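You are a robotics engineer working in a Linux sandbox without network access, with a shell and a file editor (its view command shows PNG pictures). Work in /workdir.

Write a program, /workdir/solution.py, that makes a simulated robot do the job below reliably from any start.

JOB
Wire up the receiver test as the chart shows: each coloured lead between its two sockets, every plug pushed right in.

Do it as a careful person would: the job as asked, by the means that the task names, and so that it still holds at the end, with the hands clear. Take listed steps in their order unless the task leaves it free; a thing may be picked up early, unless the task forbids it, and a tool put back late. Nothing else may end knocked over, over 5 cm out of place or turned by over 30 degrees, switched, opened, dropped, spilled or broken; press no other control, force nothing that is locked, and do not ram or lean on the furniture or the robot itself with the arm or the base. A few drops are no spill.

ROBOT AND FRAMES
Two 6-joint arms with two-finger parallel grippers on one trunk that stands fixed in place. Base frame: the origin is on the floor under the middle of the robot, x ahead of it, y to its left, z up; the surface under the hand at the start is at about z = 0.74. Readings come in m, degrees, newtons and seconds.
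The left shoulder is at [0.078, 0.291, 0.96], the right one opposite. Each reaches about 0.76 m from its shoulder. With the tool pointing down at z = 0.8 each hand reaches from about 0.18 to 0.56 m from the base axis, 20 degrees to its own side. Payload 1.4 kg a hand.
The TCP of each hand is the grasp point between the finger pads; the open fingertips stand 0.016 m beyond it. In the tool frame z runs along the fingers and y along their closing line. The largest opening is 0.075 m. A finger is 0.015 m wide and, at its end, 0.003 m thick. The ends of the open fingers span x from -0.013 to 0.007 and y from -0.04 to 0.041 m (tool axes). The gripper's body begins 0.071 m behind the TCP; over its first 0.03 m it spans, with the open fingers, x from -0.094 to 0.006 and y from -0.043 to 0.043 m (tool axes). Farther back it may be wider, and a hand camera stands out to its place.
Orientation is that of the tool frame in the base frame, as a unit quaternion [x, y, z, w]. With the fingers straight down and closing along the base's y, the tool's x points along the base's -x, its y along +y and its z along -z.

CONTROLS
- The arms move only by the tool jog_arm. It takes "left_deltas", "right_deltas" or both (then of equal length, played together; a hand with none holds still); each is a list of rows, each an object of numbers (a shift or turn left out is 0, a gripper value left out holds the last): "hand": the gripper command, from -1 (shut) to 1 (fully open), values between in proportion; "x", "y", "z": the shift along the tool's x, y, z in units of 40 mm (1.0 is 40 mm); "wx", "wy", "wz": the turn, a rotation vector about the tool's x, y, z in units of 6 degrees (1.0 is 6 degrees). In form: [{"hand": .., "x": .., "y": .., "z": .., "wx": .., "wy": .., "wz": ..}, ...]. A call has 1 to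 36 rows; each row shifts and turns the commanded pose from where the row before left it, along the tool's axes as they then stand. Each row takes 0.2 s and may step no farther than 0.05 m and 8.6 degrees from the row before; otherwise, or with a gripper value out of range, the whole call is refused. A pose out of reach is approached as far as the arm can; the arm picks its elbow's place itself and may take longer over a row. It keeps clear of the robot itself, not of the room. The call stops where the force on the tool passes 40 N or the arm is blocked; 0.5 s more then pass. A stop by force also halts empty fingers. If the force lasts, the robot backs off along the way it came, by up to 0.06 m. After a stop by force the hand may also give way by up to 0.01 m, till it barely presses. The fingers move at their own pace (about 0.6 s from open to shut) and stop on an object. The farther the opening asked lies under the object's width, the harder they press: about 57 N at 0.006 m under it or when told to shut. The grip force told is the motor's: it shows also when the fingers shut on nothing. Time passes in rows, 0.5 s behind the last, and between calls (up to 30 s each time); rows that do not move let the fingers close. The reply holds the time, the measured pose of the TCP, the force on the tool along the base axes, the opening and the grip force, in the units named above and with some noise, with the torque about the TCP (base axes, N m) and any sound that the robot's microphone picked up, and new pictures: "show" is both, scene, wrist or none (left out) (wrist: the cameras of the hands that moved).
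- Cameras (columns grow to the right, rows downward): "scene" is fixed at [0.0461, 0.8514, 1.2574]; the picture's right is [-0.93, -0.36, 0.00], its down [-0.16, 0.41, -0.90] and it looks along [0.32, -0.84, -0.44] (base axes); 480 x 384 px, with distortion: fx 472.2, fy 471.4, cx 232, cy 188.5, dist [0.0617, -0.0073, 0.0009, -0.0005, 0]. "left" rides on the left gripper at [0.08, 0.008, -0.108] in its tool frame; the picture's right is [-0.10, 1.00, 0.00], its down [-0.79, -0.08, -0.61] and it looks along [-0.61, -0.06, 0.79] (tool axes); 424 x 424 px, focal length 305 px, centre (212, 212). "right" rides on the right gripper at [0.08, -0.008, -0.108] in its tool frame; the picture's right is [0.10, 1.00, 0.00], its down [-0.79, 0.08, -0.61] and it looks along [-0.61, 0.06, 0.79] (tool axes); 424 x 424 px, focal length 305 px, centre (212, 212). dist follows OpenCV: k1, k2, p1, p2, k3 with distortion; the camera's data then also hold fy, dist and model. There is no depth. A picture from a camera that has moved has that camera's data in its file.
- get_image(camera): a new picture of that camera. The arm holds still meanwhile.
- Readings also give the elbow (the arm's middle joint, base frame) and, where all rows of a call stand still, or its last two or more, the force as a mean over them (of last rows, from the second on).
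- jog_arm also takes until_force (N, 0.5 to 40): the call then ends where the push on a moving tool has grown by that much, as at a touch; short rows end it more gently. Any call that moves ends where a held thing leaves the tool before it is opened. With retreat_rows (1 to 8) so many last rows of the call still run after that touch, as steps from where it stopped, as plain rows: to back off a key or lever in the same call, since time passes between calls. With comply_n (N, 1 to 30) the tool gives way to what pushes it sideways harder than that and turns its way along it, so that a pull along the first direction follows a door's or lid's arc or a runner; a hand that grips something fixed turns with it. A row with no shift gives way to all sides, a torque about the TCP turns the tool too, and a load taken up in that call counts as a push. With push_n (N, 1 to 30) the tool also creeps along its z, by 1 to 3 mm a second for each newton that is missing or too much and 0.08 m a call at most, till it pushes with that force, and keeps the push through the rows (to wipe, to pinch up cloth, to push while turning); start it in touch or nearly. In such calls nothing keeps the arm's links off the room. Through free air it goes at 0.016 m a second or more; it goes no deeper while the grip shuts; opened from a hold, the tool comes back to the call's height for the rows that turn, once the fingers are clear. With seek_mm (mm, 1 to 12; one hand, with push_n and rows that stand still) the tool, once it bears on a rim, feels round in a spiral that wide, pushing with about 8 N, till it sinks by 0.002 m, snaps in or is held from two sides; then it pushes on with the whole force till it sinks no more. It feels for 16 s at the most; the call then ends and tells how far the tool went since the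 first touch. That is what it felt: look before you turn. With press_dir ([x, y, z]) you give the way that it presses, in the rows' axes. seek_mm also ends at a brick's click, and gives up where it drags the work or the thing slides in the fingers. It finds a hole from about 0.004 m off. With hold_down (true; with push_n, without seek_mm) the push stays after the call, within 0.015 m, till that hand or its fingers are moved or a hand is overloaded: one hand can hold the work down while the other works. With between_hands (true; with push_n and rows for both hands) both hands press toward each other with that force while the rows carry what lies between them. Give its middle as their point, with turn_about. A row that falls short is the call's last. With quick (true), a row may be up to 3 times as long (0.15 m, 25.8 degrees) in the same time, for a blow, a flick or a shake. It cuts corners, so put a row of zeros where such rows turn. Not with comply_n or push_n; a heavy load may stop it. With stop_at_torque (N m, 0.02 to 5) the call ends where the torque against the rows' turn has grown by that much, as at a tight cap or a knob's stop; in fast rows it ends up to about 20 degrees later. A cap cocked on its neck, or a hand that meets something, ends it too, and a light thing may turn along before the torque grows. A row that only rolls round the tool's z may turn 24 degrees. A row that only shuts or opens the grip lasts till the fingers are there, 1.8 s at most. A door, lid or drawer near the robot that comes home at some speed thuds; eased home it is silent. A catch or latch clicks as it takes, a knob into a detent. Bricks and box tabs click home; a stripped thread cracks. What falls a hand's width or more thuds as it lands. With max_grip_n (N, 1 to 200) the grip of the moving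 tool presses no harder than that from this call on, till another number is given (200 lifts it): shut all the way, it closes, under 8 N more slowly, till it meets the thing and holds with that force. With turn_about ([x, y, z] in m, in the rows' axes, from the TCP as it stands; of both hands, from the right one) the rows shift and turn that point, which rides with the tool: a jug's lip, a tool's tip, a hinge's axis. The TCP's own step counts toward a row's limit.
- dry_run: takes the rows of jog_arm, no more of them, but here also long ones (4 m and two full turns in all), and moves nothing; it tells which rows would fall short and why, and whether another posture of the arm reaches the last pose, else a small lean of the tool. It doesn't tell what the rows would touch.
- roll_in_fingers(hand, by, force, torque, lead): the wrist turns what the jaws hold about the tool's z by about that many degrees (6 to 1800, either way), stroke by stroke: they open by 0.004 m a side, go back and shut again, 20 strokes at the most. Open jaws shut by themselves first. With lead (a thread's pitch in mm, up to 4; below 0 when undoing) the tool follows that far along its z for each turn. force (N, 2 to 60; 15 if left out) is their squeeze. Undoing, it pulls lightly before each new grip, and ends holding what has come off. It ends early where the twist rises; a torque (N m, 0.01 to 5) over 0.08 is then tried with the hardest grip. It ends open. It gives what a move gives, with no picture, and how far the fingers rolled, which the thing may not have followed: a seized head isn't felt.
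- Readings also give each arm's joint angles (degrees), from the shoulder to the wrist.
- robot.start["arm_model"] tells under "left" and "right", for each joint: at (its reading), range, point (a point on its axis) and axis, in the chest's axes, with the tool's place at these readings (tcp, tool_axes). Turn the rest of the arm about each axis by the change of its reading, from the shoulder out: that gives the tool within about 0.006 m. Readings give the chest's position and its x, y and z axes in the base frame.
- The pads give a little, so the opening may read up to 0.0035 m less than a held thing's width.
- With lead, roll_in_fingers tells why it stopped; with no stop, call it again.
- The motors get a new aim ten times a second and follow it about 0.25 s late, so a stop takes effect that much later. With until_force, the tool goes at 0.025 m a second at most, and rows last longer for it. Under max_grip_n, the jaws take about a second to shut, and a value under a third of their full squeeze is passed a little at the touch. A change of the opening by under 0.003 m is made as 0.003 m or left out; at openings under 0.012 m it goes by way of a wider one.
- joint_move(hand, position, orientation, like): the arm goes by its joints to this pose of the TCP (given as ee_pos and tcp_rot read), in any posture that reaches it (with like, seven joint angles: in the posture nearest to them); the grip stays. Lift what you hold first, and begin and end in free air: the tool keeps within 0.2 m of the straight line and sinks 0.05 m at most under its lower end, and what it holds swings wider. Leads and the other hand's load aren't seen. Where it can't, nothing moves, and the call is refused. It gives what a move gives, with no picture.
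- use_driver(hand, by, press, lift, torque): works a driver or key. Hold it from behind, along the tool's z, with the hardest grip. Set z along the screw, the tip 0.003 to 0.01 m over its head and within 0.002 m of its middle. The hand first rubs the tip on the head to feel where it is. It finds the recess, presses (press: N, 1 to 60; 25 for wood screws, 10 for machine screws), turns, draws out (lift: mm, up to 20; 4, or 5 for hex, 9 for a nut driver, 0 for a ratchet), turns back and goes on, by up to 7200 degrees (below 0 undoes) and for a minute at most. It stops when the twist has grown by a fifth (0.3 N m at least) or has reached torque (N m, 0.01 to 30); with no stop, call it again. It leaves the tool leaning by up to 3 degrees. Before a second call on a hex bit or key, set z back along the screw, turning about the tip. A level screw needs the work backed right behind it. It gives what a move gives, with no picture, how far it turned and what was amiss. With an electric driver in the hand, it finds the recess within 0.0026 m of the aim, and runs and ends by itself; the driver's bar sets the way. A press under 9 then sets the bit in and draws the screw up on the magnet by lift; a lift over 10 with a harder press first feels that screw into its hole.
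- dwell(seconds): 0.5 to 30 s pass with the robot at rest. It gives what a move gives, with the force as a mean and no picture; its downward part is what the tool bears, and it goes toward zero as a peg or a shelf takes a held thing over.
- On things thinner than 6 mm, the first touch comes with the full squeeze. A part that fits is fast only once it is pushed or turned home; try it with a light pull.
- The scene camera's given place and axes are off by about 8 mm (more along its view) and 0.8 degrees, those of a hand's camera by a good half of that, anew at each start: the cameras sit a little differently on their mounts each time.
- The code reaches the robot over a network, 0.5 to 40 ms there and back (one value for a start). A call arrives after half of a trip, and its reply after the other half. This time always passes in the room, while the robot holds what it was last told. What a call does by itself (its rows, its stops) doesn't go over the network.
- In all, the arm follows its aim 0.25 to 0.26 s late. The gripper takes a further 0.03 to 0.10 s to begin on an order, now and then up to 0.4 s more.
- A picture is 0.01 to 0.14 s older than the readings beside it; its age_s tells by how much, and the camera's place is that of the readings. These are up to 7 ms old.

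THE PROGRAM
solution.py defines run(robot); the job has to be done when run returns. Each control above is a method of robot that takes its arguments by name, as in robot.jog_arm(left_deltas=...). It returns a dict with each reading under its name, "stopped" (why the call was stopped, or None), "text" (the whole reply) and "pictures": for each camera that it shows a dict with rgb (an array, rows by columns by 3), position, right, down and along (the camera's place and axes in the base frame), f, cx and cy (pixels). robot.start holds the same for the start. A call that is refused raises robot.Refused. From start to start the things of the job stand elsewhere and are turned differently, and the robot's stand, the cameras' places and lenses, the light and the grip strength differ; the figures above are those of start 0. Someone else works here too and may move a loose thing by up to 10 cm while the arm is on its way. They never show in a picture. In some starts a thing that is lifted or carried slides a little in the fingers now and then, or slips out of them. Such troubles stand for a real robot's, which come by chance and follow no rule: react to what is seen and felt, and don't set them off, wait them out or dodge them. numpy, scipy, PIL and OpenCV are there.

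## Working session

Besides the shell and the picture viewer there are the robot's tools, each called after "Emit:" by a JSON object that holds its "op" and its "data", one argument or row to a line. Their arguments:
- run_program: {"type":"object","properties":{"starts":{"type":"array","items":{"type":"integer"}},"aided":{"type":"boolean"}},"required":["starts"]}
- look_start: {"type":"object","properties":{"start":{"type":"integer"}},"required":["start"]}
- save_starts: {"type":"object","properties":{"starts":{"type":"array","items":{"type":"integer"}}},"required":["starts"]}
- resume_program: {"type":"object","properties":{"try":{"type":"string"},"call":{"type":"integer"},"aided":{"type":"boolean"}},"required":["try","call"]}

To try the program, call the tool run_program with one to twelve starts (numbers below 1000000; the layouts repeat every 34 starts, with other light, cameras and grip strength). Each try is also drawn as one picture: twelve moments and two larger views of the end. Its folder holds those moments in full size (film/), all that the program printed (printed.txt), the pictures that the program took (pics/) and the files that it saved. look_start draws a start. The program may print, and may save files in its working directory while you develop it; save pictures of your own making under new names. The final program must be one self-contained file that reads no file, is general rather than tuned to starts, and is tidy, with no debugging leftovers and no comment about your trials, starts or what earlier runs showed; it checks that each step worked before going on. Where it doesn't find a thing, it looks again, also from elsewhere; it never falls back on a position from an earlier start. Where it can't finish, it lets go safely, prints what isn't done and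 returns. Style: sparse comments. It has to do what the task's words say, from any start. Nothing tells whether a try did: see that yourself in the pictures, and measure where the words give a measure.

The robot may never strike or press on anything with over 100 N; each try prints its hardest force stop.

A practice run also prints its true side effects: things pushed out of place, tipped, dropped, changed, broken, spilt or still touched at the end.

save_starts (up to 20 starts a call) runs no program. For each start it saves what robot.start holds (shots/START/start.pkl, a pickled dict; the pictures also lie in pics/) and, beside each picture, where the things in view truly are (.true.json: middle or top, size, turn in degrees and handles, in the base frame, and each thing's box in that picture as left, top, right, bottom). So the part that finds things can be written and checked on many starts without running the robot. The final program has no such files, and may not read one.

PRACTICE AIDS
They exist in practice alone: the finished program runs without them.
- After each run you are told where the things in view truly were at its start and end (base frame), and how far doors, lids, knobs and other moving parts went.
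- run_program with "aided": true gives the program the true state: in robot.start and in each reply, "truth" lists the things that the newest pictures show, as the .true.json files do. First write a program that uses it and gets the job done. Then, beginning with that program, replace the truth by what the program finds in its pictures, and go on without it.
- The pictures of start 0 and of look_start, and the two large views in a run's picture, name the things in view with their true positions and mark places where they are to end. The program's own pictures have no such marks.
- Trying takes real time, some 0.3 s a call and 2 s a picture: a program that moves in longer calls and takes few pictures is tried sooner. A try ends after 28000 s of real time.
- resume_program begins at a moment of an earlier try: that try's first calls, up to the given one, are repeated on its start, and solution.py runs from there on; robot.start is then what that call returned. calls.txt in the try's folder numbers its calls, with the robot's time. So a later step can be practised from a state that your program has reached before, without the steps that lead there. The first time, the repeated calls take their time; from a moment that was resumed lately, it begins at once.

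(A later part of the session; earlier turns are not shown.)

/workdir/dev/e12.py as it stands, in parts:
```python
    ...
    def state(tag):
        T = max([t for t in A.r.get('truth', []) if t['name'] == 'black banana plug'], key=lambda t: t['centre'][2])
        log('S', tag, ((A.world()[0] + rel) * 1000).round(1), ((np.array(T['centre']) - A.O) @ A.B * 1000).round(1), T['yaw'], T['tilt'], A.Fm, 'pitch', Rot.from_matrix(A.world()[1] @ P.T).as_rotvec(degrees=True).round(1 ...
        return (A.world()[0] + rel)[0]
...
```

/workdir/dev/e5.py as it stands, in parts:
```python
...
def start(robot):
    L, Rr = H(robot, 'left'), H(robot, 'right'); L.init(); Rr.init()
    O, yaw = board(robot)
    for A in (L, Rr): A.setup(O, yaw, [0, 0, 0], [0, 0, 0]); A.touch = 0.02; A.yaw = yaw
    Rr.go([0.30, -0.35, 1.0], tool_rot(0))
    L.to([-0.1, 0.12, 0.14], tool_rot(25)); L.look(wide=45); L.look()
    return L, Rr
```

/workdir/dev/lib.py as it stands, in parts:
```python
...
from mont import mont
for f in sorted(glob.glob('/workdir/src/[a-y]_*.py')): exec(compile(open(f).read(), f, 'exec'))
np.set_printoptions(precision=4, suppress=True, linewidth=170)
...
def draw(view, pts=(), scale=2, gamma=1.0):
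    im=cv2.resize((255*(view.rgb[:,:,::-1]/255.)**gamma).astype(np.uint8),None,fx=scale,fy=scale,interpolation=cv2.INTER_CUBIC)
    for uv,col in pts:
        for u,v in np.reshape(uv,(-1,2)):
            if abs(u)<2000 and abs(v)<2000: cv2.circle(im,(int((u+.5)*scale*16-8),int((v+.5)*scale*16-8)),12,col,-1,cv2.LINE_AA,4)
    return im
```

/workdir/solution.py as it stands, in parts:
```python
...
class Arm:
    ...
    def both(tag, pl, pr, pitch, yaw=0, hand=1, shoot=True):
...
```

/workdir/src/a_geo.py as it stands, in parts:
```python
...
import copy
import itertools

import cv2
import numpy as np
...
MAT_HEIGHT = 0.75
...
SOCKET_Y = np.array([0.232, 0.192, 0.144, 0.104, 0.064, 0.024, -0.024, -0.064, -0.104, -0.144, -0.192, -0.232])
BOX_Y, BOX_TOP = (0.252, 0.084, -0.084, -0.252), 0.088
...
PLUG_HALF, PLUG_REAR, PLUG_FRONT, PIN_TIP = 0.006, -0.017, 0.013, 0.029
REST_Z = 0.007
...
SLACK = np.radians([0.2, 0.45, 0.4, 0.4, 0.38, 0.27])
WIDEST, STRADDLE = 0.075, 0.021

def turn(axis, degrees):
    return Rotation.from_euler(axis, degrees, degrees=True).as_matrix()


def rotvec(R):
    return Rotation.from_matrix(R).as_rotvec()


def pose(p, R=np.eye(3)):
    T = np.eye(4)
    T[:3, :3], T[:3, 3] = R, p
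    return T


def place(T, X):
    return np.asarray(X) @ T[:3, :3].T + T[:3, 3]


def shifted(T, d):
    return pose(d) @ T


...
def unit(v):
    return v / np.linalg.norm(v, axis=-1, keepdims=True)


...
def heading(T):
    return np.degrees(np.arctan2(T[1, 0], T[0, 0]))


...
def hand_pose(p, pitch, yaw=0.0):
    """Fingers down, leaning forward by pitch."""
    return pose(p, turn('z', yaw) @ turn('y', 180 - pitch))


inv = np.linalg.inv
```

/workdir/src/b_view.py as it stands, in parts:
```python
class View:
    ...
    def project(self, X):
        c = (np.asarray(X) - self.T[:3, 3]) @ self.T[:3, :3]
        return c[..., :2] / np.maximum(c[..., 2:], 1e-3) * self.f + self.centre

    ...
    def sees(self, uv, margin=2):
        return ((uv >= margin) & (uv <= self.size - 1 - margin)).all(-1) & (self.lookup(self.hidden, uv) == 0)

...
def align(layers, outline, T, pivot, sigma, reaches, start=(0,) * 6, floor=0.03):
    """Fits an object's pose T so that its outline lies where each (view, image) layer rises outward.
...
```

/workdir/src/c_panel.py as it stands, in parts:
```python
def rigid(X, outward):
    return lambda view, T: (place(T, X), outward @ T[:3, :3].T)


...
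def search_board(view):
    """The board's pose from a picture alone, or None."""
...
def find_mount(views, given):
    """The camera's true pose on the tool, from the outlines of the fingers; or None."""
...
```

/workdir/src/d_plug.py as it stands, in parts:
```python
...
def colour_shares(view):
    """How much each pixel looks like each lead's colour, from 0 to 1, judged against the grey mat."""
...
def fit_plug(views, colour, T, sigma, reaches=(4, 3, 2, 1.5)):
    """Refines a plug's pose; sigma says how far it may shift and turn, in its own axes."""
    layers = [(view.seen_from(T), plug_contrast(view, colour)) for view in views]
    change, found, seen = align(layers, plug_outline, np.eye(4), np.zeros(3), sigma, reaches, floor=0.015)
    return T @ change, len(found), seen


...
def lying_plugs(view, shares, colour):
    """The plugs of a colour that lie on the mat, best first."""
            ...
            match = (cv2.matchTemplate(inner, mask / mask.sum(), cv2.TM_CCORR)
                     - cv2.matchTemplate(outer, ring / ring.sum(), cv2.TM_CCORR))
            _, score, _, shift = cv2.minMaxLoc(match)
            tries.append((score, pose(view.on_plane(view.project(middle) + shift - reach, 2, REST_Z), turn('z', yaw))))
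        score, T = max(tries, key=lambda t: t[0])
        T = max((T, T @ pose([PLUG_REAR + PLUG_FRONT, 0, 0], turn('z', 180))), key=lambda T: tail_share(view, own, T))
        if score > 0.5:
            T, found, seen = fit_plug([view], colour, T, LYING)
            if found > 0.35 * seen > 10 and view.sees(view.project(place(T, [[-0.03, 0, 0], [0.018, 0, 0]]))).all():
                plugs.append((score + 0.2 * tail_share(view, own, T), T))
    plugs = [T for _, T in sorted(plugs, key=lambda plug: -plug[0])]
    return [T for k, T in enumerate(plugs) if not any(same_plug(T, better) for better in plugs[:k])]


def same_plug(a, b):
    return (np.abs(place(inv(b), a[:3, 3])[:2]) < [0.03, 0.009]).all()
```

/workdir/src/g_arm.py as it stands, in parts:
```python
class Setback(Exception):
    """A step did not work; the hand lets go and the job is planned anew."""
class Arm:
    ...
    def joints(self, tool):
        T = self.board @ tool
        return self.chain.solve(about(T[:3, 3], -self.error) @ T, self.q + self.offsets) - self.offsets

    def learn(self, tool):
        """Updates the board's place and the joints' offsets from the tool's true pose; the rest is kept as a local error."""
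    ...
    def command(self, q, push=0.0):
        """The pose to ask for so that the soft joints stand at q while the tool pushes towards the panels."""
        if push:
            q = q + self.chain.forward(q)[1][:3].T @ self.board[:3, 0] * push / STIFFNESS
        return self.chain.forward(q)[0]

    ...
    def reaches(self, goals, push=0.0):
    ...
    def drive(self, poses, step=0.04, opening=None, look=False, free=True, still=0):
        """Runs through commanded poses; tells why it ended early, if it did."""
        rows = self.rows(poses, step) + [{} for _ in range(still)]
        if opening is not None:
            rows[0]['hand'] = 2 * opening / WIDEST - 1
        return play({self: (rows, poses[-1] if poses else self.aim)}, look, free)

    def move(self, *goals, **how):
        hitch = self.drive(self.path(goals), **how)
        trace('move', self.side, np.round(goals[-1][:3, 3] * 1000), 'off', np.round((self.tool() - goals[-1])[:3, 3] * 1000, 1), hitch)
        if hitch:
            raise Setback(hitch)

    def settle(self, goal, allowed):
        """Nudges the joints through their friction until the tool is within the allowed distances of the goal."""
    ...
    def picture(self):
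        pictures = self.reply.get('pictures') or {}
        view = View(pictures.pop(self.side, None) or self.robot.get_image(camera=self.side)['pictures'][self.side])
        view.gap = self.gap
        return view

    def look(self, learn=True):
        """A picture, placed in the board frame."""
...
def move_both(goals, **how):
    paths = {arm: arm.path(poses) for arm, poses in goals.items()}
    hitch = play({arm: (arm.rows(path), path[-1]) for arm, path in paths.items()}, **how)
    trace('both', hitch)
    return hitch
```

```bash
cd /workdir; cat > src/h_hand.py <<'E'


def grip(pitch, tip):
    """The tool's pose on a lying plug, with the fingertips at tip along it and just clear of the mat."""
    s, c = np.sin(np.radians(pitch)), np.cos(np.radians(pitch))
    return hand_pose([tip - 0.016 * s + 0.0014 * c, 0, 0.016 * c + 0.0067 * s - 0.005], pitch)


def raised(T, height):
    return shifted(T, [0, 0, max(0, height - T[2, 3])])


def clears_boxes(tool):
    corners = np.array([[-0.004, 0.014, 0.016], [-0.094, 0.043, -0.071], [-0.094, 0.055, -0.11], [0.007, 0.055, -0.07],
                        [0.1, 0.03, -0.09], [0.007, 0.014, 0.016]])
    hull = np.linspace(corners, np.roll(corners, 1, 0), 30).reshape(-1, 3)
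    x, _, z = place(tool, np.r_[hull, hull * [1, -1, 1]]).T
    return not ((x > -0.003) & (z < BOX_TOP + 0.003) | (x > 0.01) & (z < BOX_TOP + 0.018)).any()


def unrolled(T):
    return pose(T[:3, 3], turn('z', heading(T)) @ turn('y', -np.degrees(np.arcsin(T[2, 0]))))


def between_fingers(T):
    """A plug's pose in the tool frame, squared up as the fingers will have it."""
    return pose(T[:3, 3] * [1, 0, 1], turn('y', np.degrees(np.arctan2(-T[2, 0], T[0, 0]))))


def holding(arm):
    return 0.008 < arm.gap < 0.0135


def pick(arm, plug, hold):
    """Grips a plug; returns its pose in the tool frame."""
    T, views = plug.T, [plug.view]
    for height in (0.05, 0.018):
        goal = shifted(T @ hold, [0, 0, height])
        if len(views) == 1:
            arm.move(raised(goal, TRAVEL_Z), goal, opening=STRADDLE, look=True)
        else:
            arm.move(goal, step=0.02, look=True)
        views.append(arm.look())
        T, found, seen = fit_plug(views, plug.colour, T, (0.003, 0.003, 0.001, 0.01, 0.02, 0.1), (6, 4, 3, 2, 1.5))
        trace('plug', np.round(T[:3, 3] * 1000, 1), np.round(np.degrees(rotvec(T[:3, :3])), 1), found, seen, truth=(arm, plug.colour, T), draw=(views[-1], T))
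        if found < 0.25 * seen or not seen:
            raise Setback('the %s plug is not where it was' % plug.colour)
        T = unrolled(T)
    goal = T @ hold
    arm.move(goal, step=0.01)
    arm.settle(goal, [0.0015, 0.0025, 0.001])
    arm.drive([], opening=0, still=1, look=True, free=False)
    view = arm.look()
    held = between_fingers(inv(view.tool) @ T)
    trace('gripped', arm.gap, np.round((inv(T) @ view.tool - hold)[:3, 3] * 1000, 1), truth=(arm, plug.colour, view.tool @ held), draw=(view, view.tool @ held))
    if not holding(arm):
        raise Setback('the fingers did not close on the %s plug' % plug.colour)
    return held


def carry(arm, goal):
    arm.move(raised(arm.tool(), CARRY_Z), raised(goal, CARRY_Z), goal, step=0.025, look=True)
    if not holding(arm):
        raise Setback('the plug slipped out')
    return arm.look()


def refit_held(view, colour, held):
    """Where the plug sits in the fingers now."""
    fits = []
    for x, pitch in itertools.product((0, -0.005, 0.005), (0, -8, 8)):
        guess = view.tool @ held @ pose([x - 0.01, 0, 0], turn('y', pitch)) @ pose([0.01, 0, 0])
        T, found, seen = fit_plug([view], colour, guess, (0.002, 0.0002, 0.0007, 0.003, 0.05, 0.003), (3, 2, 1.5))
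        fits.append((found - 3 * bool(x or pitch), T))
    return between_fingers(inv(view.tool) @ max(fits, key=lambda f: f[0])[1])


def let_go(arm):
    arm.drive([], opening=STRADDLE, still=1, free=False)
    tool = arm.tool()
    arm.move(shifted(tool, [0, 0, 0.02]), raised(tool, TRAVEL_Z), step=0.02)


def lay(arm, colour, held, spot):
    goal = spot @ inv(held)
    view = carry(arm, shifted(goal, [0, 0, 0.02]))
    trace('lay', truth=(arm, colour, view.tool @ held), draw=(view, view.tool @ held))
    arm.move(goal, step=0.01)
    arm.settle(goal, [0.002, 0.002, 0.0015])
    let_go(arm)


def socket_pose(view, socket):
    """The boxes stand loose, so each is fitted by itself."""
    mine = np.abs(PANEL[0][:, 1] - BOX_Y[(socket + 2) // 4]) < 0.08
    T, found, _ = align([(view, view.smooth.min(-1))], rigid(PANEL[0][mine], PANEL[1][mine]), np.eye(4), SOCKETS[socket],
                        [0.001, 0.002, 1e-5, 1e-5, 1e-5, 0.01], (3, 2, 1.5))
    return (T if len(found) > 25 else np.eye(4)) @ pose(SOCKETS[socket])


def peck(arm, tool_at):
    """Draws back, brings the pin to the panel with every joint turning one way, and presses lightly."""
    touch = arm.joints(tool_at(TOUCHING + 0.002))
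    way = (touch - arm.joints(tool_at(TOUCHING - 0.008))) / 0.01
    lead = SLACK * np.sign(way)
    back = arm.command(touch - np.sign(way) * np.maximum(0.01 * np.abs(way), 0.014) - lead)
    near, there = (arm.command(touch + d * way + lead) for d in (-0.005, 0))
    poses = [back, back, near, near, there, there, arm.command(touch + lead, 3), arm.command(touch + 0.003 * way + lead, 7)]
    return arm.drive(poses, look=True, free=False, still=1)


def push(arm, tool_at, force):
    """Pushes and eases off again within one call; tells whether the plug was heard to snap in."""
    up = [*np.arange(10, force, 4), force, force, force]
    poses = [arm.command(arm.joints(tool_at(min(HOME, TOUCHING + f / 750))), f) for f in up]
    poses += [arm.command(arm.joints(tool_at(HOME)), f) for f in np.linspace(force - 4, 1, 4)]
    hitch = arm.drive(poses, look=True, free=False)
    trace('push', force, hitch, 'snap' in arm.reply['text'], arm.gap)
    return 'snap' in arm.reply['text']


def find_hole(arm, colour, held, socket, view):
    """Pecks until the pin is in and pushes it home; after each miss the picture and the places tried guide the next."""
    steps = np.arange(-24, 25) * 0.00025
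    grid = np.stack(np.meshgrid(steps, steps), -1)
    belief = (1 + ((grid / [0.001, 0.0016]) ** 2).sum(-1)) ** -2.5
    hole, drift, target = socket_pose(view, socket), np.zeros(2), np.zeros(2)

    def tool_at(x):
        return hole @ pose([x, *(target - drift)]) @ inv(held)

    def observe():
        if not holding(arm):
            raise Setback('the plug slipped out')
        view = arm.look(learn=False)
        plug = inv(socket_pose(view, socket)) @ view.tool @ held
        trace('tip', np.round(place(plug, [PIN_TIP, 0, 0]) * 1000, 1), 'aim', np.round((target - drift) * 1000, 1), 'target', target * 1000, truth=(arm, colour, view.tool @ held), draw=(view, view.tool @ held))
        return view, place(plug, [PIN_TIP, 0, 0])

    for attempt in range(16):
        peck(arm, tool_at)
        view, tip = observe()
        if tip[0] > 0.003:
            first = tip[0]
            for force in (21, 26, 31):
                snapped = push(arm, tool_at, force)
                view, tip = observe()
                if snapped:
                    return True
                if tip[0] < first + 0.003 and tip[0] < 0.009:
                    break
            else:
                return False
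        sight = unit(place(view.tool @ held, [PIN_TIP, 0, 0]) - view.T[:3, 3])
        slide = -0.7 * tip[0] * sight / sight[0]
        held = shifted(held, slide @ view.tool[:3, :3] * [1, 0, 1])
        drift = drift + max(1 / (attempt + 1.2), 0.5) * (tip[1:] - target)
        belief = belief * (1 - 0.9 * np.exp(-(np.linalg.norm(grid - tip[1:] - [0, slide[2]], axis=-1) / 0.0013) ** 4))
        target = grid.reshape(-1, 2)[cv2.GaussianBlur(belief, (0, 0), 3).argmax()]
    arm.move(tool_at(STANDOFF))
    raise Setback('the %s plug found no hole' % colour)


def seat(arm, colour, held, socket):
    """Carries the held plug to its socket and pushes it in; tells whether it snapped home."""
    view = carry(arm, pose(SOCKETS[socket] + [STANDOFF, 0, 0]) @ inv(held))
    before, held = held, refit_held(view, colour, held)
    trace('held', np.round((inv(before) @ held)[:3, 3] * 1000, 1), np.round(np.degrees(rotvec((inv(before) @ held)[:3, :3])), 1), truth=(arm, colour, view.tool @ held), draw=(view, view.tool @ held))
    snapped = find_hole(arm, colour, held, socket, view)
    let_go(arm)
    return snapped
E
python3 - <<'E'
s=open('/workdir/src/a_geo.py').read()
s=s.replace("\n\n\ndef turn","""
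TRAVEL_Z, CARRY_Z = 0.105, 0.09
STANDOFF, TOUCHING, HOME = -0.046, -0.029, -0.013


def turn""",1).replace("import itertools\n","import itertools\nfrom collections import namedtuple\n")
open('/workdir/src/a_geo.py','w').write(s)
s=open('/workdir/src/d_plug.py').read()
s=s.replace("if found > 0.35 * seen > 10 and view.sees(view.project(place(T, [[-0.03, 0, 0], [0.018, 0, 0]]))).all():","whole = view.sees(view.project(place(T, [[-0.034, 0, 0], [0.018, 0, 0]]))).all()\n            if whole and found > 0.35 * seen > 10 and T[0, 3] < -0.006:")
open('/workdir/src/d_plug.py','w').write(s)
E
cat > src/j_job.py <<'E'


Plug = namedtuple('Plug', 'colour T view')
INSERTING = (grip(38, -0.0085), grip(34, -0.0075))
SHIFTING = [grip(pitch, tip) for pitch in (38, 30, 20, 10, 0) for tip in (-0.004, 0.003, -0.009)]


class Bench:
    def __init__(self, robot):
        self.arms = [Arm(robot, 'left'), Arm(robot, 'right')]
        self.wiring, self.order, self.loose, self.seated = {}, None, [], set()

    def park(self):
        move_both({arm: [inv(arm.board) @ hand_pose([0.29, 0.31 * arm.sign, 0.95], 20)] for arm in self.arms})

    def find_board(self):
        move_both({arm: [raised(arm.read, 0.98)] for arm in self.arms})
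        given, found = {}, {}
        for y, z, pitch in ((0.13, 0.94, 37), (0.2, 0.99, 30), (0.11, 0.92, 46), (0.25, 0.95, 38)):
            move_both({arm: [hand_pose([0.31, y * arm.sign, z], pitch)] for arm in self.arms}, look=True)
            for arm in self.arms:
                view = arm.picture()
                board = search_board(view)
                camera, given[arm] = view.T, inv(arm.read) @ view.T
                if arm.mount is None:
                    arm.mount = find_mount([view], given[arm])
                if board is not None and arm.mount is not None:
                    found[arm] = inv(board) @ camera @ inv(arm.mount), arm.q
                trace('search', arm.side, board is not None, arm.mount is not None, view=view)
            if len(found) == 2 and all(np.array_equal(q, arm.q) for arm, (_, q) in found.items()):
                break
        else:
            raise Setback('the instruments were not found')
        boards = [arm.read @ inv(tool) for arm, (tool, _) in found.items()]
        x, y, _ = np.mean(boards, 0)[:3, 3]
        for arm, (tool, _) in found.items():
            arm.board = pose([x, y, MAT_HEIGHT], turn('z', np.mean([heading(board) for board in boards])))
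            arm.learn(tool)

    def read_chart(self):
        self.wiring = dict(red=(0, 3), black=(1, 2), yellow=(4, 6), green=(5, 7), blue=(8, 11), white=(9, 10))

    def open_sockets(self, colour):
        return [socket for socket in self.wiring[colour] if socket not in self.seated]

    def plugs(self, colour):
        return [plug for plug in self.loose if plug.colour == colour]

    def survey(self):
        """Looks for the loose plugs, from more places if some are missing."""
        sightings = []
        for x, y, z, pitch in ((-0.11, 0.155, 0.16, 0), (-0.12, 0.24, 0.17, 0), (-0.12, 0.11, 0.2, -12), (-0.13, 0.2, 0.2, -25)):
            move_both({arm: [hand_pose([x, y * arm.sign, z], pitch)] for arm in self.arms}, look=True)
            for arm in self.arms:
                view = arm.look()
                shares = colour_shares(view)
                for colour in self.wiring:
                    for rank, T in enumerate(lying_plugs(view, shares, colour)):
                        aside = abs(T[1, 3] - view.T[1, 3]) + 0.2 * (rank > 1) + (not view.fixed)
                        sightings.append((aside, Plug(colour, T, view)))
            self.loose = []
            for _, plug in sorted(sightings, key=lambda s: s[0]):
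                known = self.plugs(plug.colour)
                if len(known) < len(self.open_sockets(plug.colour)) and not any(same_plug(plug.T, k.T) for k in known):
                    self.loose.append(plug)
            trace('survey', *['%s %.0f,%.0f,%.0f' % (p.colour[:3], *p.T[:2, 3] * 1000, heading(p.T)) for p in sorted(self.loose, key=lambda p: -p.T[1, 3])])
            if len(self.loose) + len(self.seated) == 12:
                break
        self.park()

    def shaded(self, y, colours, margin):
        """Whether the cords of these leads, once plugged in, hang over the mat at y."""
        spans = [SOCKET_Y[list(self.wiring[colour])] for colour in colours]
        return np.any([(y > span.min() - margin) & (y < span.max() + margin) for span in spans] + [y > np.inf], 0)

    def choose_order(self):
        """The order of the leads that leaves the fewest plugs under cords."""
        ys = np.arange(-0.32, 0.321, 0.004)

        def effort(order):
            ways = [np.abs(ys[~self.shaded(ys, order[:k], 0.018)] - plug.T[1, 3]).min()
                    for k, colour in enumerate(order) for plug in self.plugs(colour)]
            return sum(way + 0.05 for way in ways if way > 0.003)

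        return min(itertools.permutations(self.wiring), key=effort)

    def arms_for(self, *ys):
        return sorted(self.arms, key=lambda arm: -arm.sign * (np.mean(ys) + arm.board[1, 3]))

    def can_pick(self, arm, T, hold):
        goal = T @ hold
        return clears_boxes(goal) and arm.reaches([raised(goal, TRAVEL_Z), shifted(goal, [-0.003, 0, -0.002])])

    def way_in(self, T, socket):
        """An arm and a grip that take a plug from T into the socket, or None."""
        for hold, arm in itertools.product(INSERTING, self.arms_for(T[1, 3], SOCKET_Y[socket])):
            goals = [pose(SOCKETS[socket] + [x, 0, z]) @ hold for x, z in ((STANDOFF, 0.03), (STANDOFF, 0), (HOME + 0.005, 0))]
            if self.can_pick(arm, T, hold) and arm.reaches(goals, 26):
                return arm, hold
        return None

    def shift(self, plug, spot):
        """Lays a plug at another spot of the mat; tells whether an arm could reach both."""
        for hold, arm in itertools.product(SHIFTING, self.arms_for(plug.T[1, 3], spot[1, 3])):
            for tilt in (0, 8, 16):
                rest = shifted(spot, [0, 0, 0.0004 * tilt]) @ pose([0, 0, 0], turn('y', -tilt))
                if clears_boxes(rest @ hold):
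                    if self.can_pick(arm, plug.T, hold) and self.can_pick(arm, rest, hold):
                        trace('SHIFT', plug.colour, np.round(plug.T[:2, 3] * 1000), np.round(spot[:2, 3] * 1000), arm.side, tilt)
                        lay(arm, plug.colour, pick(arm, plug, hold), rest)
                        return True
                    break
        return False

    def spots(self, y, socket):
        for x in (-0.06, -0.048, -0.038):
            spot = pose([x, y, REST_Z])
            if self.way_in(spot, socket):
                yield spot

    def make_room(self, colour, earlier):
        """Moves a plug of this lead from under where the earlier leads will hang; tells whether it did."""
        plugs = sorted(self.plugs(colour), key=lambda plug: plug.T[1, 3])
        now = [plug.T[1, 3] for plug in plugs]
        if len(plugs) < 2 or not self.shaded(np.array(now), earlier, 0.016).any():
            return False
        ys = np.r_[now, np.arange(-0.32, 0.321, 0.002)]
        others = np.array([plug.T[1, 3] for plug in self.loose if plug.colour != colour] + [1])
        ys = ys[~self.shaded(ys, earlier, 0.021) & (np.abs(ys[:, None] - others).min(1) > 0.022)]
        pairs = [(a, b) for a, b in itertools.product(ys, ys) if 0.022 < b - a < 0.12]
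        if not pairs:
            return False
        pair = min(pairs, key=lambda pair: sum(abs(y - old) + 0.05 * (y != old) for y, old in zip(pair, now)))
        k = int(pair[1] > now[1] or pair[0] == now[0])
        socket = self.wiring[colour][1 - k]
        return any(self.shift(plugs[k], spot) for spot in self.spots(pair[k], socket))

    def next_plug(self, colour):
        plugs, sockets = sorted(self.plugs(colour), key=lambda plug: -plug.T[1, 3]), self.open_sockets(colour)
        if len(plugs) < 2:
            return plugs[0], min(sockets, key=lambda socket: abs(SOCKET_Y[socket] - plugs[0].T[1, 3]))

        def strain(k, j):
            apart = (SOCKET_Y[sockets[j]] - plugs[1 - k].T[1, 3]) * (1 - 2 * k)
            return max(0, apart - 0.1) + 0.05 * (k != j) + (apart < 0.025)

        k, j = min(itertools.product((0, 1), (0, 1)), key=lambda kj: strain(*kj))
        return plugs[k], sockets[j]

    def step(self):
        todo = [colour for colour in self.order if self.open_sockets(colour) and self.plugs(colour)]
        if not todo:
            raise Setback('no loose plug in sight')
        if len(self.open_sockets(todo[0])) == 2:
            for colour in todo[1:]:
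                under = any(self.shaded(plug.T[1, 3], todo[:1], 0.016) for plug in self.plugs(colour))
                if under and self.make_room(colour, self.order[:self.order.index(colour)]):
                    return
        plug, socket = self.next_plug(todo[0])
        way = self.way_in(plug.T, socket)
        if way:
            arm, hold = way
            trace('SEAT', plug.colour, np.round(plug.T[:2, 3] * 1000), socket, arm.side)
            seat(arm, plug.colour, pick(arm, plug, hold), socket)
            self.seated.add(socket)
        elif not any(self.shift(plug, spot) for spot in self.spots(plug.T[1, 3], socket)):
            raise Setback('no arm reaches the %s plug' % plug.colour)

    def recover(self):
        for arm in self.arms:
            if arm.tool()[2, 3] < TRAVEL_Z + 0.02:
                try:
                    let_go(arm)
                except Setback:
                    pass

    def work(self):
        self.find_board()
        self.read_chart()
        setbacks = 0
        while len(self.seated) < 12 and setbacks < 6:
            self.survey()
            trace('STEP', bench=self)
            self.order = self.order or self.choose_order()
            try:
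                self.step()
            except Setback as setback:
                trace('SETBACK', setback)
                setbacks += 1
                self.recover()


def run(robot):
    bench = Bench(robot)
    try:
        bench.work()
    except Setback as setback:
        print('Stopped:', setback)
    bench.park()
    print('Plugs seated: %d of 12' % len(bench.seated))
E
cat > dev/trace.py <<'E'


import os, pickle, time, traceback
np.set_printoptions(precision=4, suppress=True, linewidth=200)
_T = dict(f=open('log.txt', 'w'), n=0, robot=None, t=0, calls=0, truth=[], t0=time.time(), steps=0)
def trace(*a, view=None, truth=None, draw=None, bench=None):
    a = list(a)
    if view is not None:
        _T['n'] += 1; view.n = _T['n']; os.makedirs('views', exist_ok=True); a.append('#%d' % view.n)
        pickle.dump(dict(rgb=cv2.imencode('.png', view.rgb)[1], T=view.T, tool=getattr(view, 'tool', None), gap=view.gap, truth=_T['truth']), open('views/%03d.pkl' % view.n, 'wb'))
    if draw is not None:
        pickle.dump(draw[1], open('views/%03d.T' % draw[0].n, 'wb'))
    if truth is not None and _T['truth'] and _T.get('B') is not None:
        arm, colour, T = truth
        c = [(place(inv(_T['B']), t['centre']), t) for t in _T['truth'] if t['name'].startswith(colour + ' banana')]
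        if c:
            p, t = min(c, key=lambda c: np.linalg.norm(c[0] - T[:3, 3])); a += ['| true-est', np.round((p - T[:3, 3]) * 1000, 1), t.get('tilt')]
    if bench is not None:
        _T['steps'] += 1
        pickle.dump(dict(seated=bench.seated, order=bench.order, wiring=bench.wiring, arms=[{k: getattr(m, k) for k in ('board', 'offsets', 'error', 'mount', 'spread')} for m in bench.arms], start=_T['start'], B=_T.get('B')), open('state%02d.pkl' % _T['steps'], 'wb'))
        a.append(_T['steps'])
        if _T['steps'] > MAX_STEPS: raise KeyboardInterrupt
    print('%4d %6.1f' % (_T['calls'], _T['t']), *a, file=_T['f'], flush=True)
class _Robot:
    def __init__(s, r): s.r = r; s.start = dict(r.start); s.Refused = r.Refused
    def __getattr__(s, k):
        def f(**kw):
            r = getattr(s.r, k)(**kw); _T['calls'] += 1; _T['t'] = r.get('time', _T['t'])
            if r.get('truth'): _T['truth'] = r['truth']
            if r.get('stopped'): trace('STOPPED', r['stopped'])
            for l in r['text'].split('\n'):
                if l.startswith('heard') or (k != 'dry_run' and 'reach' in l): trace('TEXT', l)
            return r
        return f
def _board(T):
    V0 = dict(red=(.304, .246), yellow=(.194, .136), black=(.084, .026), blue=(-.026, -.084), green=(-.136, -.194), white=(-.246, -.304)); P, V = [], []
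    for c, v in V0.items():
        t = sorted({tuple(t['centre']) for t in T if t['name'] == c + ' banana plug'}, key=lambda t: -t[1])
        if len(t) == 2: P += t; V += v
    if len(P) < 4: return None
    a = np.polyfit(V, np.array(P)[:, :2], 1); u = a[0] / np.linalg.norm(a[0]); n = np.array([u[1], -u[0]])
    return pose(np.r_[a[1] + 0.063 * n, 0.749], turn('z', np.degrees(np.arctan2(n[1], n[0]))))
_run = run
def run(robot):
    r = _Robot(robot)
    if 'arm_model' not in r.start and RESUME:
        S = pickle.loads(RESUME); r.start.update(S['start']); _T['B'] = S['B']
        def restore(b):
            b.seated, b.order, b.wiring = S['seated'], S['order'], S['wiring']
            for m, d in zip(b.arms, S['arms']): m.__dict__.update(d)
        Bench.find_board = restore; Bench.read_chart = lambda b: None
    else:
        _T['B'] = _board(r.start.get('truth') or [])
    _T['start'] = {k: r.start[k] for k in ('arm_model', 'chest position', 'chest axes')}
    try: _run(r)
    except KeyboardInterrupt: print('step limit')
    except Exception: trace(traceback.format_exc()); print(traceback.format_exc()[-500:])
    trace('END real %.0f s' % (time.time() - _T['t0']))
E
cat > build.py <<'E'
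import sys, glob, re
s=''.join(open(f).read() for f in sorted(glob.glob('/workdir/src/[a-y]_*.py')))
if sys.argv[1]=='final':
    s=''.join(l for l in s.splitlines(True) if not l.lstrip().startswith('trace('))
else:
    res=repr(open(sys.argv[2],'rb').read()) if len(sys.argv)>2 else 'None'
    s+='\nMAX_STEPS = %s\nRESUME = %s\n'%(sys.argv[1],res)+open('/workdir/dev/trace.py').read()
compile(s,'solution.py','exec'); open('/workdir/solution.py','w').write(s)
E
python3 build.py 3; python3 -c "import pyflakes"
```

```text
Traceback (most recent call last):
  File "<string>", line 1, in <module>
    import pyflakes
ModuleNotFoundError: No module named 'pyflakes'
```

Emit:
{"op": "run_program", "data": {
  "starts": [8],
  "aided": true
}}

```text
start 8: the program ran to its end; ended at 71 s after 61 calls; force stops 0; side effects: none; picture: runs/017_start8/film.png
truly, at the start (base frame, m): red test lead middle [0.344, 0.35, 0.753]; red banana plug middle [0.431, 0.381, 0.756], turned -89.0 degrees; red banana plug middle [0.432, 0.323, 0.756], turned -89.0 degrees; black test lead middle [0.348, 0.13, 0.753]; black banana plug middle [0.435, 0.161, 0.756], turned -89.0 degrees; black banana plug middle [0.436, 0.103, 0.756], turned -89.0 degrees; yellow test lead middle [0.346, 0.24, 0.753]; yellow banana plug middle [0.433, 0.271, 0.756], turned -89.0 degrees; yellow banana plug middle [0.434, 0.213, 0.756], turned -89.0 degrees; green test lead middle [0.351, -0.089, 0.753]; green banana plug middle [0.438, -0.059, 0.756], turned -89.0 degrees; green banana plug middle [0.439, -0.117, 0.756], turned -89.0 degrees; blue test lead middle [0.349, 0.02, 0.753]; blue banana plug middle [0.436, 0.051, 0.756], turned -89.0 degrees; blue banana plug middle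 [0.437, -0.007, 0.756], turned -89.0 degrees; white test lead middle [0.353, -0.199, 0.753]
truly, at the end (base frame, m): red test lead middle [0.344, 0.35, 0.753]; red banana plug middle [0.431, 0.381, 0.756], turned -89.0 degrees; red banana plug middle [0.432, 0.323, 0.756], turned -89.0 degrees; black test lead middle [0.353, -0.004, 0.754]; black banana plug middle [0.438, -0.009, 0.757], turned -109.0 degrees; black banana plug middle [0.438, -0.027, 0.756], turned -88.0 degrees; yellow test lead middle [0.346, 0.24, 0.753]; yellow banana plug middle [0.433, 0.271, 0.756], turned -89.0 degrees; yellow banana plug middle [0.434, 0.213, 0.756], turned -89.0 degrees; green test lead middle [0.351, -0.089, 0.753]; green banana plug middle [0.438, -0.059, 0.756], turned -89.0 degrees; green banana plug middle [0.439, -0.117, 0.756], turned -89.0 degrees; blue test lead middle [0.37, -0.096, 0.757]; blue banana plug middle [0.418, 0.03, 0.756], turned -22.0 degrees; blue banana plug middle [0.438, -0.199, 0.757], turned -119.0 degrees; white test lead middle [0.353, -0.199, 0.753]
step limit
```

```bash
cd /workdir; ls; wc -l src/*; cat runs/017_start8/log.txt | head -120
```

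```text
build.py
dev
mont.py
pics
runs
shots
solution.py
src
start0
v
   83 src/a_geo.py
   88 src/b_view.py
  131 src/c_panel.py
  112 src/d_plug.py
   30 src/f_kin.py
  157 src/g_arm.py
  171 src/h_hand.py
  200 src/j_job.py
  972 total
   1    0.7 both None
   2    2.9 both None
   2    2.9 search left True True #1
   2    2.9 search right True True #2
   3    5.4 both None
   3    5.4 look left True [ 0.5 -3.3 -0.5] [ 0.4 -0.9  0.2] #3
   3    5.4 look right True [-0.6  1.5 -4.7] [-0.2 -1.   0.5] #4
   3    5.4 survey red -63,304,-1 red -63,246,0 yel -63,194,-1 yel -63,136,2 bla -64,84,-0 bla -64,26,2 blu -63,-25,-1 blu -63,-84,0 gre -63,-136,-0 gre -63,-194,-0 whi -63,-246,0 whi -63,-304,1
   4    8.1 both None
   4    8.1 STEP 1
   5    8.1 dry left [ -80. -106.   17.] every row is in reach
   6    8.1 dry left [-25. 144.  64.] every row is in reach
   7    8.1 dry left [-79.  26.  17.] every row is in reach
   8    8.1 dry left [ -76. -106.   17.] every row is in reach
   8    8.1 SHIFT black [-64.  26.] [ -60. -106.] left 0
   9   10.7 move left [-76.  26.  69.] off [ 0.9 -0.   1.2] None
   9   10.7 look left True [-1.3  1.3  1.6] [-0.4  2.3 -0.1] #5
   9   10.7 plug [-63.4  26.    7.3] [-0.  -0.2  0.3] 46 60 | true-est [ 0.9 -0.  -0.3] 90
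  10   11.7 move left [-76.  26.  37.] off [ 1.  -1.   1.2] None
  10   11.7 look left True [-1.7  0.3  2.3] [-0.   1.5  0.1] #6
  10   11.7 plug [-63.4  25.9   7.5] [ 0.1 -0.   0. ] 43 60 | true-est [ 0.8  0.1 -0.5] 90
  11   12.7 move left [-76.  26.  19.] off [ 2.  -0.5  2.9] None
  12   13.4   settle [ 1.2 -1.4  2.9]
  13   14.1   settle [2.2 0.2 2.5]
  14   15.0   settle [1.8 0.1 2.1]
  15   15.8   settle [ 1.6 -0.5  2.4]
  16   16.8 look left True [-2.2 -0.4  2.8] [ 0.1  1.5 -0.2] #7
  16   16.8 gripped 0.0109 [-0.7 -1.4  5.1] | true-est [-0.2 -0.4 -0.5] 90
  17   19.9 move left [ -73. -106.   44.] off [-1.8  2.  -7.2] None
  17   19.9 look left True [-0.1 -0.9 -3.6] [-0.3 -0.1 -0.1] #8
  17   19.9 lay | true-est [-0.6 -0.   0.9] 90
  18   20.9 move left [ -73. -106.   24.] off [-1.   0.8 -0.4] None
  20   23.5 move left [ -74. -107.  105.] off [-2.   3.9 -7.8] None
  21   25.6 both None
  21   25.6 look left True [ 8.3  3.8 -7.7] [ 1.4 -4.9 -0.6] #9
  21   25.6 look right True [ 0.4 -1.   0.1] [-0.1 -0.1 -0.1] #10
  21   25.6 survey red -63,304,-1 red -63,246,0 yel -63,194,-1 yel -63,136,1 bla -65,66,41 blu -63,-25,-0 blu -63,-81,2 gre -63,-136,-0 gre -63,-194,0 whi -64,-246,2 whi -64,-304,1
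  22   27.5 both None
  22   27.5 look left True [-0.5  2.3 -1.1] [ 0.3  0.1 -0.2] #11
  22   27.5 look right True [-2.5  1.3 -0. ] [-0.1  0.3  0. ] #12
  22   27.5 survey red -63,304,0 red -63,246,0 yel -63,194,-1 yel -63,136,1 bla -65,66,41 blu -63,-25,-0 blu -63,-81,2 bla -62,-104,-21 gre -63,-136,-0 gre -63,-194,0 whi -63,-246,-0 whi -64,-304,-1
  23   29.7 both None
  23   29.7 STEP 2
  24   29.7 dry left [-80. -48.  17.] every row is in reach
  25   29.7 dry left [-25. 192.  64.] every row is in reach
  26   29.7 dry left [-77.  58.  17.] every row is in reach
  27   29.7 dry left [-76. -48.  17.] every row is in reach
  27   29.7 SHIFT black [-65.  66.] [-60. -48.] left 0
  28   32.1 move left [-74.  58.  69.] off [ 3.8  0.7 -3.2] None
  28   32.1 look left True [-2.1 -3.1  3.7] [-1.1  1.4  0.3] #13
  28   32.1 plug [-64.6  67.    7.2] [-0.2  0.2 42.4] 45 60 | true-est [ 0.7 -0.  -0.2] 90
  29   33.1 move left [-74.  58.  37.] off [ 2.5  1.  -1.6] None
  29   33.1 look left True [-1.9  0.1  1.3] [-0.   1.1 -0.1] #14
  29   33.1 plug [-65.5  66.9   7.6] [-0.1  0.4 42.8] 33 60 | true-est [ 1.5  0.1 -0.6] 90
  30   34.1 move left [-75.  58.  19.] off [2.8 1.  1.7] None
  31   34.8   settle [2.4 0.2 1.6]
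  32   35.5   settle [2.1 0.1 1.4]
  33   36.2   settle [ 2.1 -0.1  1.4]
  34   36.9   settle [ 1.8 -0.3  1.1]
  35   37.9 look left True [-0.7  0.7  0.7] [0.1 0.1 0.1] #15
  35   37.9 gripped 0.0109 [0.4 2.1 1.7] | true-est [ 1.1 -0.5  0.3] 91
  36   41.0 move left [-72. -48.  40.] off [ 1.7  1.3 -3.1] None
  36   41.0 look left True [ 0.4 -1.1  0.9] [-0.1  1.   0.8] #16
  36   41.0 lay | true-est [-0.4  0.6 -0.5] 91
  37   42.2 move left [-72. -48.  20.] off [ 1.  -0.9  1. ] None
  39   44.8 move left [-71. -49. 105.] off [ 0.1  1.4 -3.3] None
  40   46.7 both None
  40   46.7 look left True [ 4.8  2.3 -6.9] [ 0.9 -3.4 -1. ] #17
  40   46.7 look right True [ 3.  -1.5 -0. ] [ 0.2 -0.2 -0.1] #18
  40   46.7 survey red -63,304,-1 red -63,246,0 yel -63,194,-1 yel -62,136,1 blu -63,-25,-1 bla -59,-50,-3 blu -63,-81,1 bla -63,-104,-5 gre -63,-136,0 gre -63,-194,-0 whi -63,-246,0 whi -63,-304,1
  41   49.5 both None
  41   49.5 STEP 3
  42   49.5 dry right [ -80. -270.   17.] every row is in reach
  43   49.5 dry right [ -25. -232.   64.] every row is in reach
  44   49.5 dry right [-79. -81.  17.] every row is in reach
  45   49.5 dry right [ -76. -270.   17.] every row is in reach
  45   49.5 SHIFT blue [-63. -81.] [ -60. -270.] right 0
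  46   52.2 move right [-76. -81.  69.] off [0.4 4.6 3.2] None
  46   52.2 look right True [-2.7 -2.3  3.2] [-0.3  2.1 -0. ] #19
  46   52.2 plug [-63.3 -81.4   7.4] [0.  0.  1.5] 49 60 | true-est [ 0.  -0.6 -0.4] 90
  47   53.2 move right [-76. -82.  37.] off [1.2 2.4 2.1] None
  47   53.2 look right True [-2.3 -0.5  2.3] [-0.2  1.7  0. ] #20
  47   53.2 plug [-63.4 -81.4   7.5] [-0.   0.1  1.4] 36 60 | true-est [ 0.1 -0.6 -0.5] 90
  48   54.4 move right [-76. -82.  19.] off [-2.   1.3  3.3] None
  49   55.1   settle [-0.7  0.3  2.9]
  50   55.8   settle [-0.5  0.2  2.8]
  51   56.6   settle [-0.4  0.1  2.4]
  52   57.3   settle [-0.4  0.1  2.2]
  53   58.2 look right True [-3.2  1.5  3.4] [0.  1.4 0.2] #21
  53   58.2 gripped 0.0112 [-2.2  3.5  5.4] | true-est [ 1.3 -0.2 -0.5] 89
  54   61.4 move right [ -75. -270.   44.] off [ -0.7  -0.6 -10.8] None
  54   61.4 look right True [-0.7 -0.8  0.7] [-0.2 -0.2  0. ] #22
  54   61.4 lay | true-est [ 0.1  0.5 -0. ] 89
  55   62.3 move right [ -75. -270.   24.] off [-1.9 -0.1 -0.7] None
  56   63.1   settle [-1.5 -0.6 -0.6]
  58   65.7 move right [ -75. -272.  105.] off [ -3.7  -1.6 -10. ] None
  59   67.2 both None
  59   67.2 look left True [ 0.1  1.2 -0.6] [ 0.1 -0.2  0.1] #23
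  59   67.2 look right True [  8.4   0.6 -11.5] [ 0.3 -4.7 -0. ] #24
  59   67.2 survey red -63,304,-1 red -63,246,0 yel -63,194,-0 yel -63,136,2 blu -81,-48,68 bla -72,-80,-27 gre -63,-136,1 gre -63,-194,-1 whi -63,-246,-1 blu -66,-276,-31 whi -63,-304,1
  60   69.1 both None
  60   69.1 look left True [ 0.4  0.7 -0.4] [ 0.2  0.2 -0.2] #25
  60   69.1 look right True [-0.4  0.8 -0.3] [-0.4 -0.2  0.1] #26
  60   69.1 survey red -63,304,0 red -63,246,0 yel -63,194,-0 yel -63,136,2 blu -81,-48,68 bla -72,-80,-27 gre -63,-136,1 gre -63,-194,-1 whi -63,-246,-0 bla -83,-255,-8 blu -65,-275,-31 whi -63,-304,-1
  61   71.3 both None
  61   71.3 END real 112 s
```

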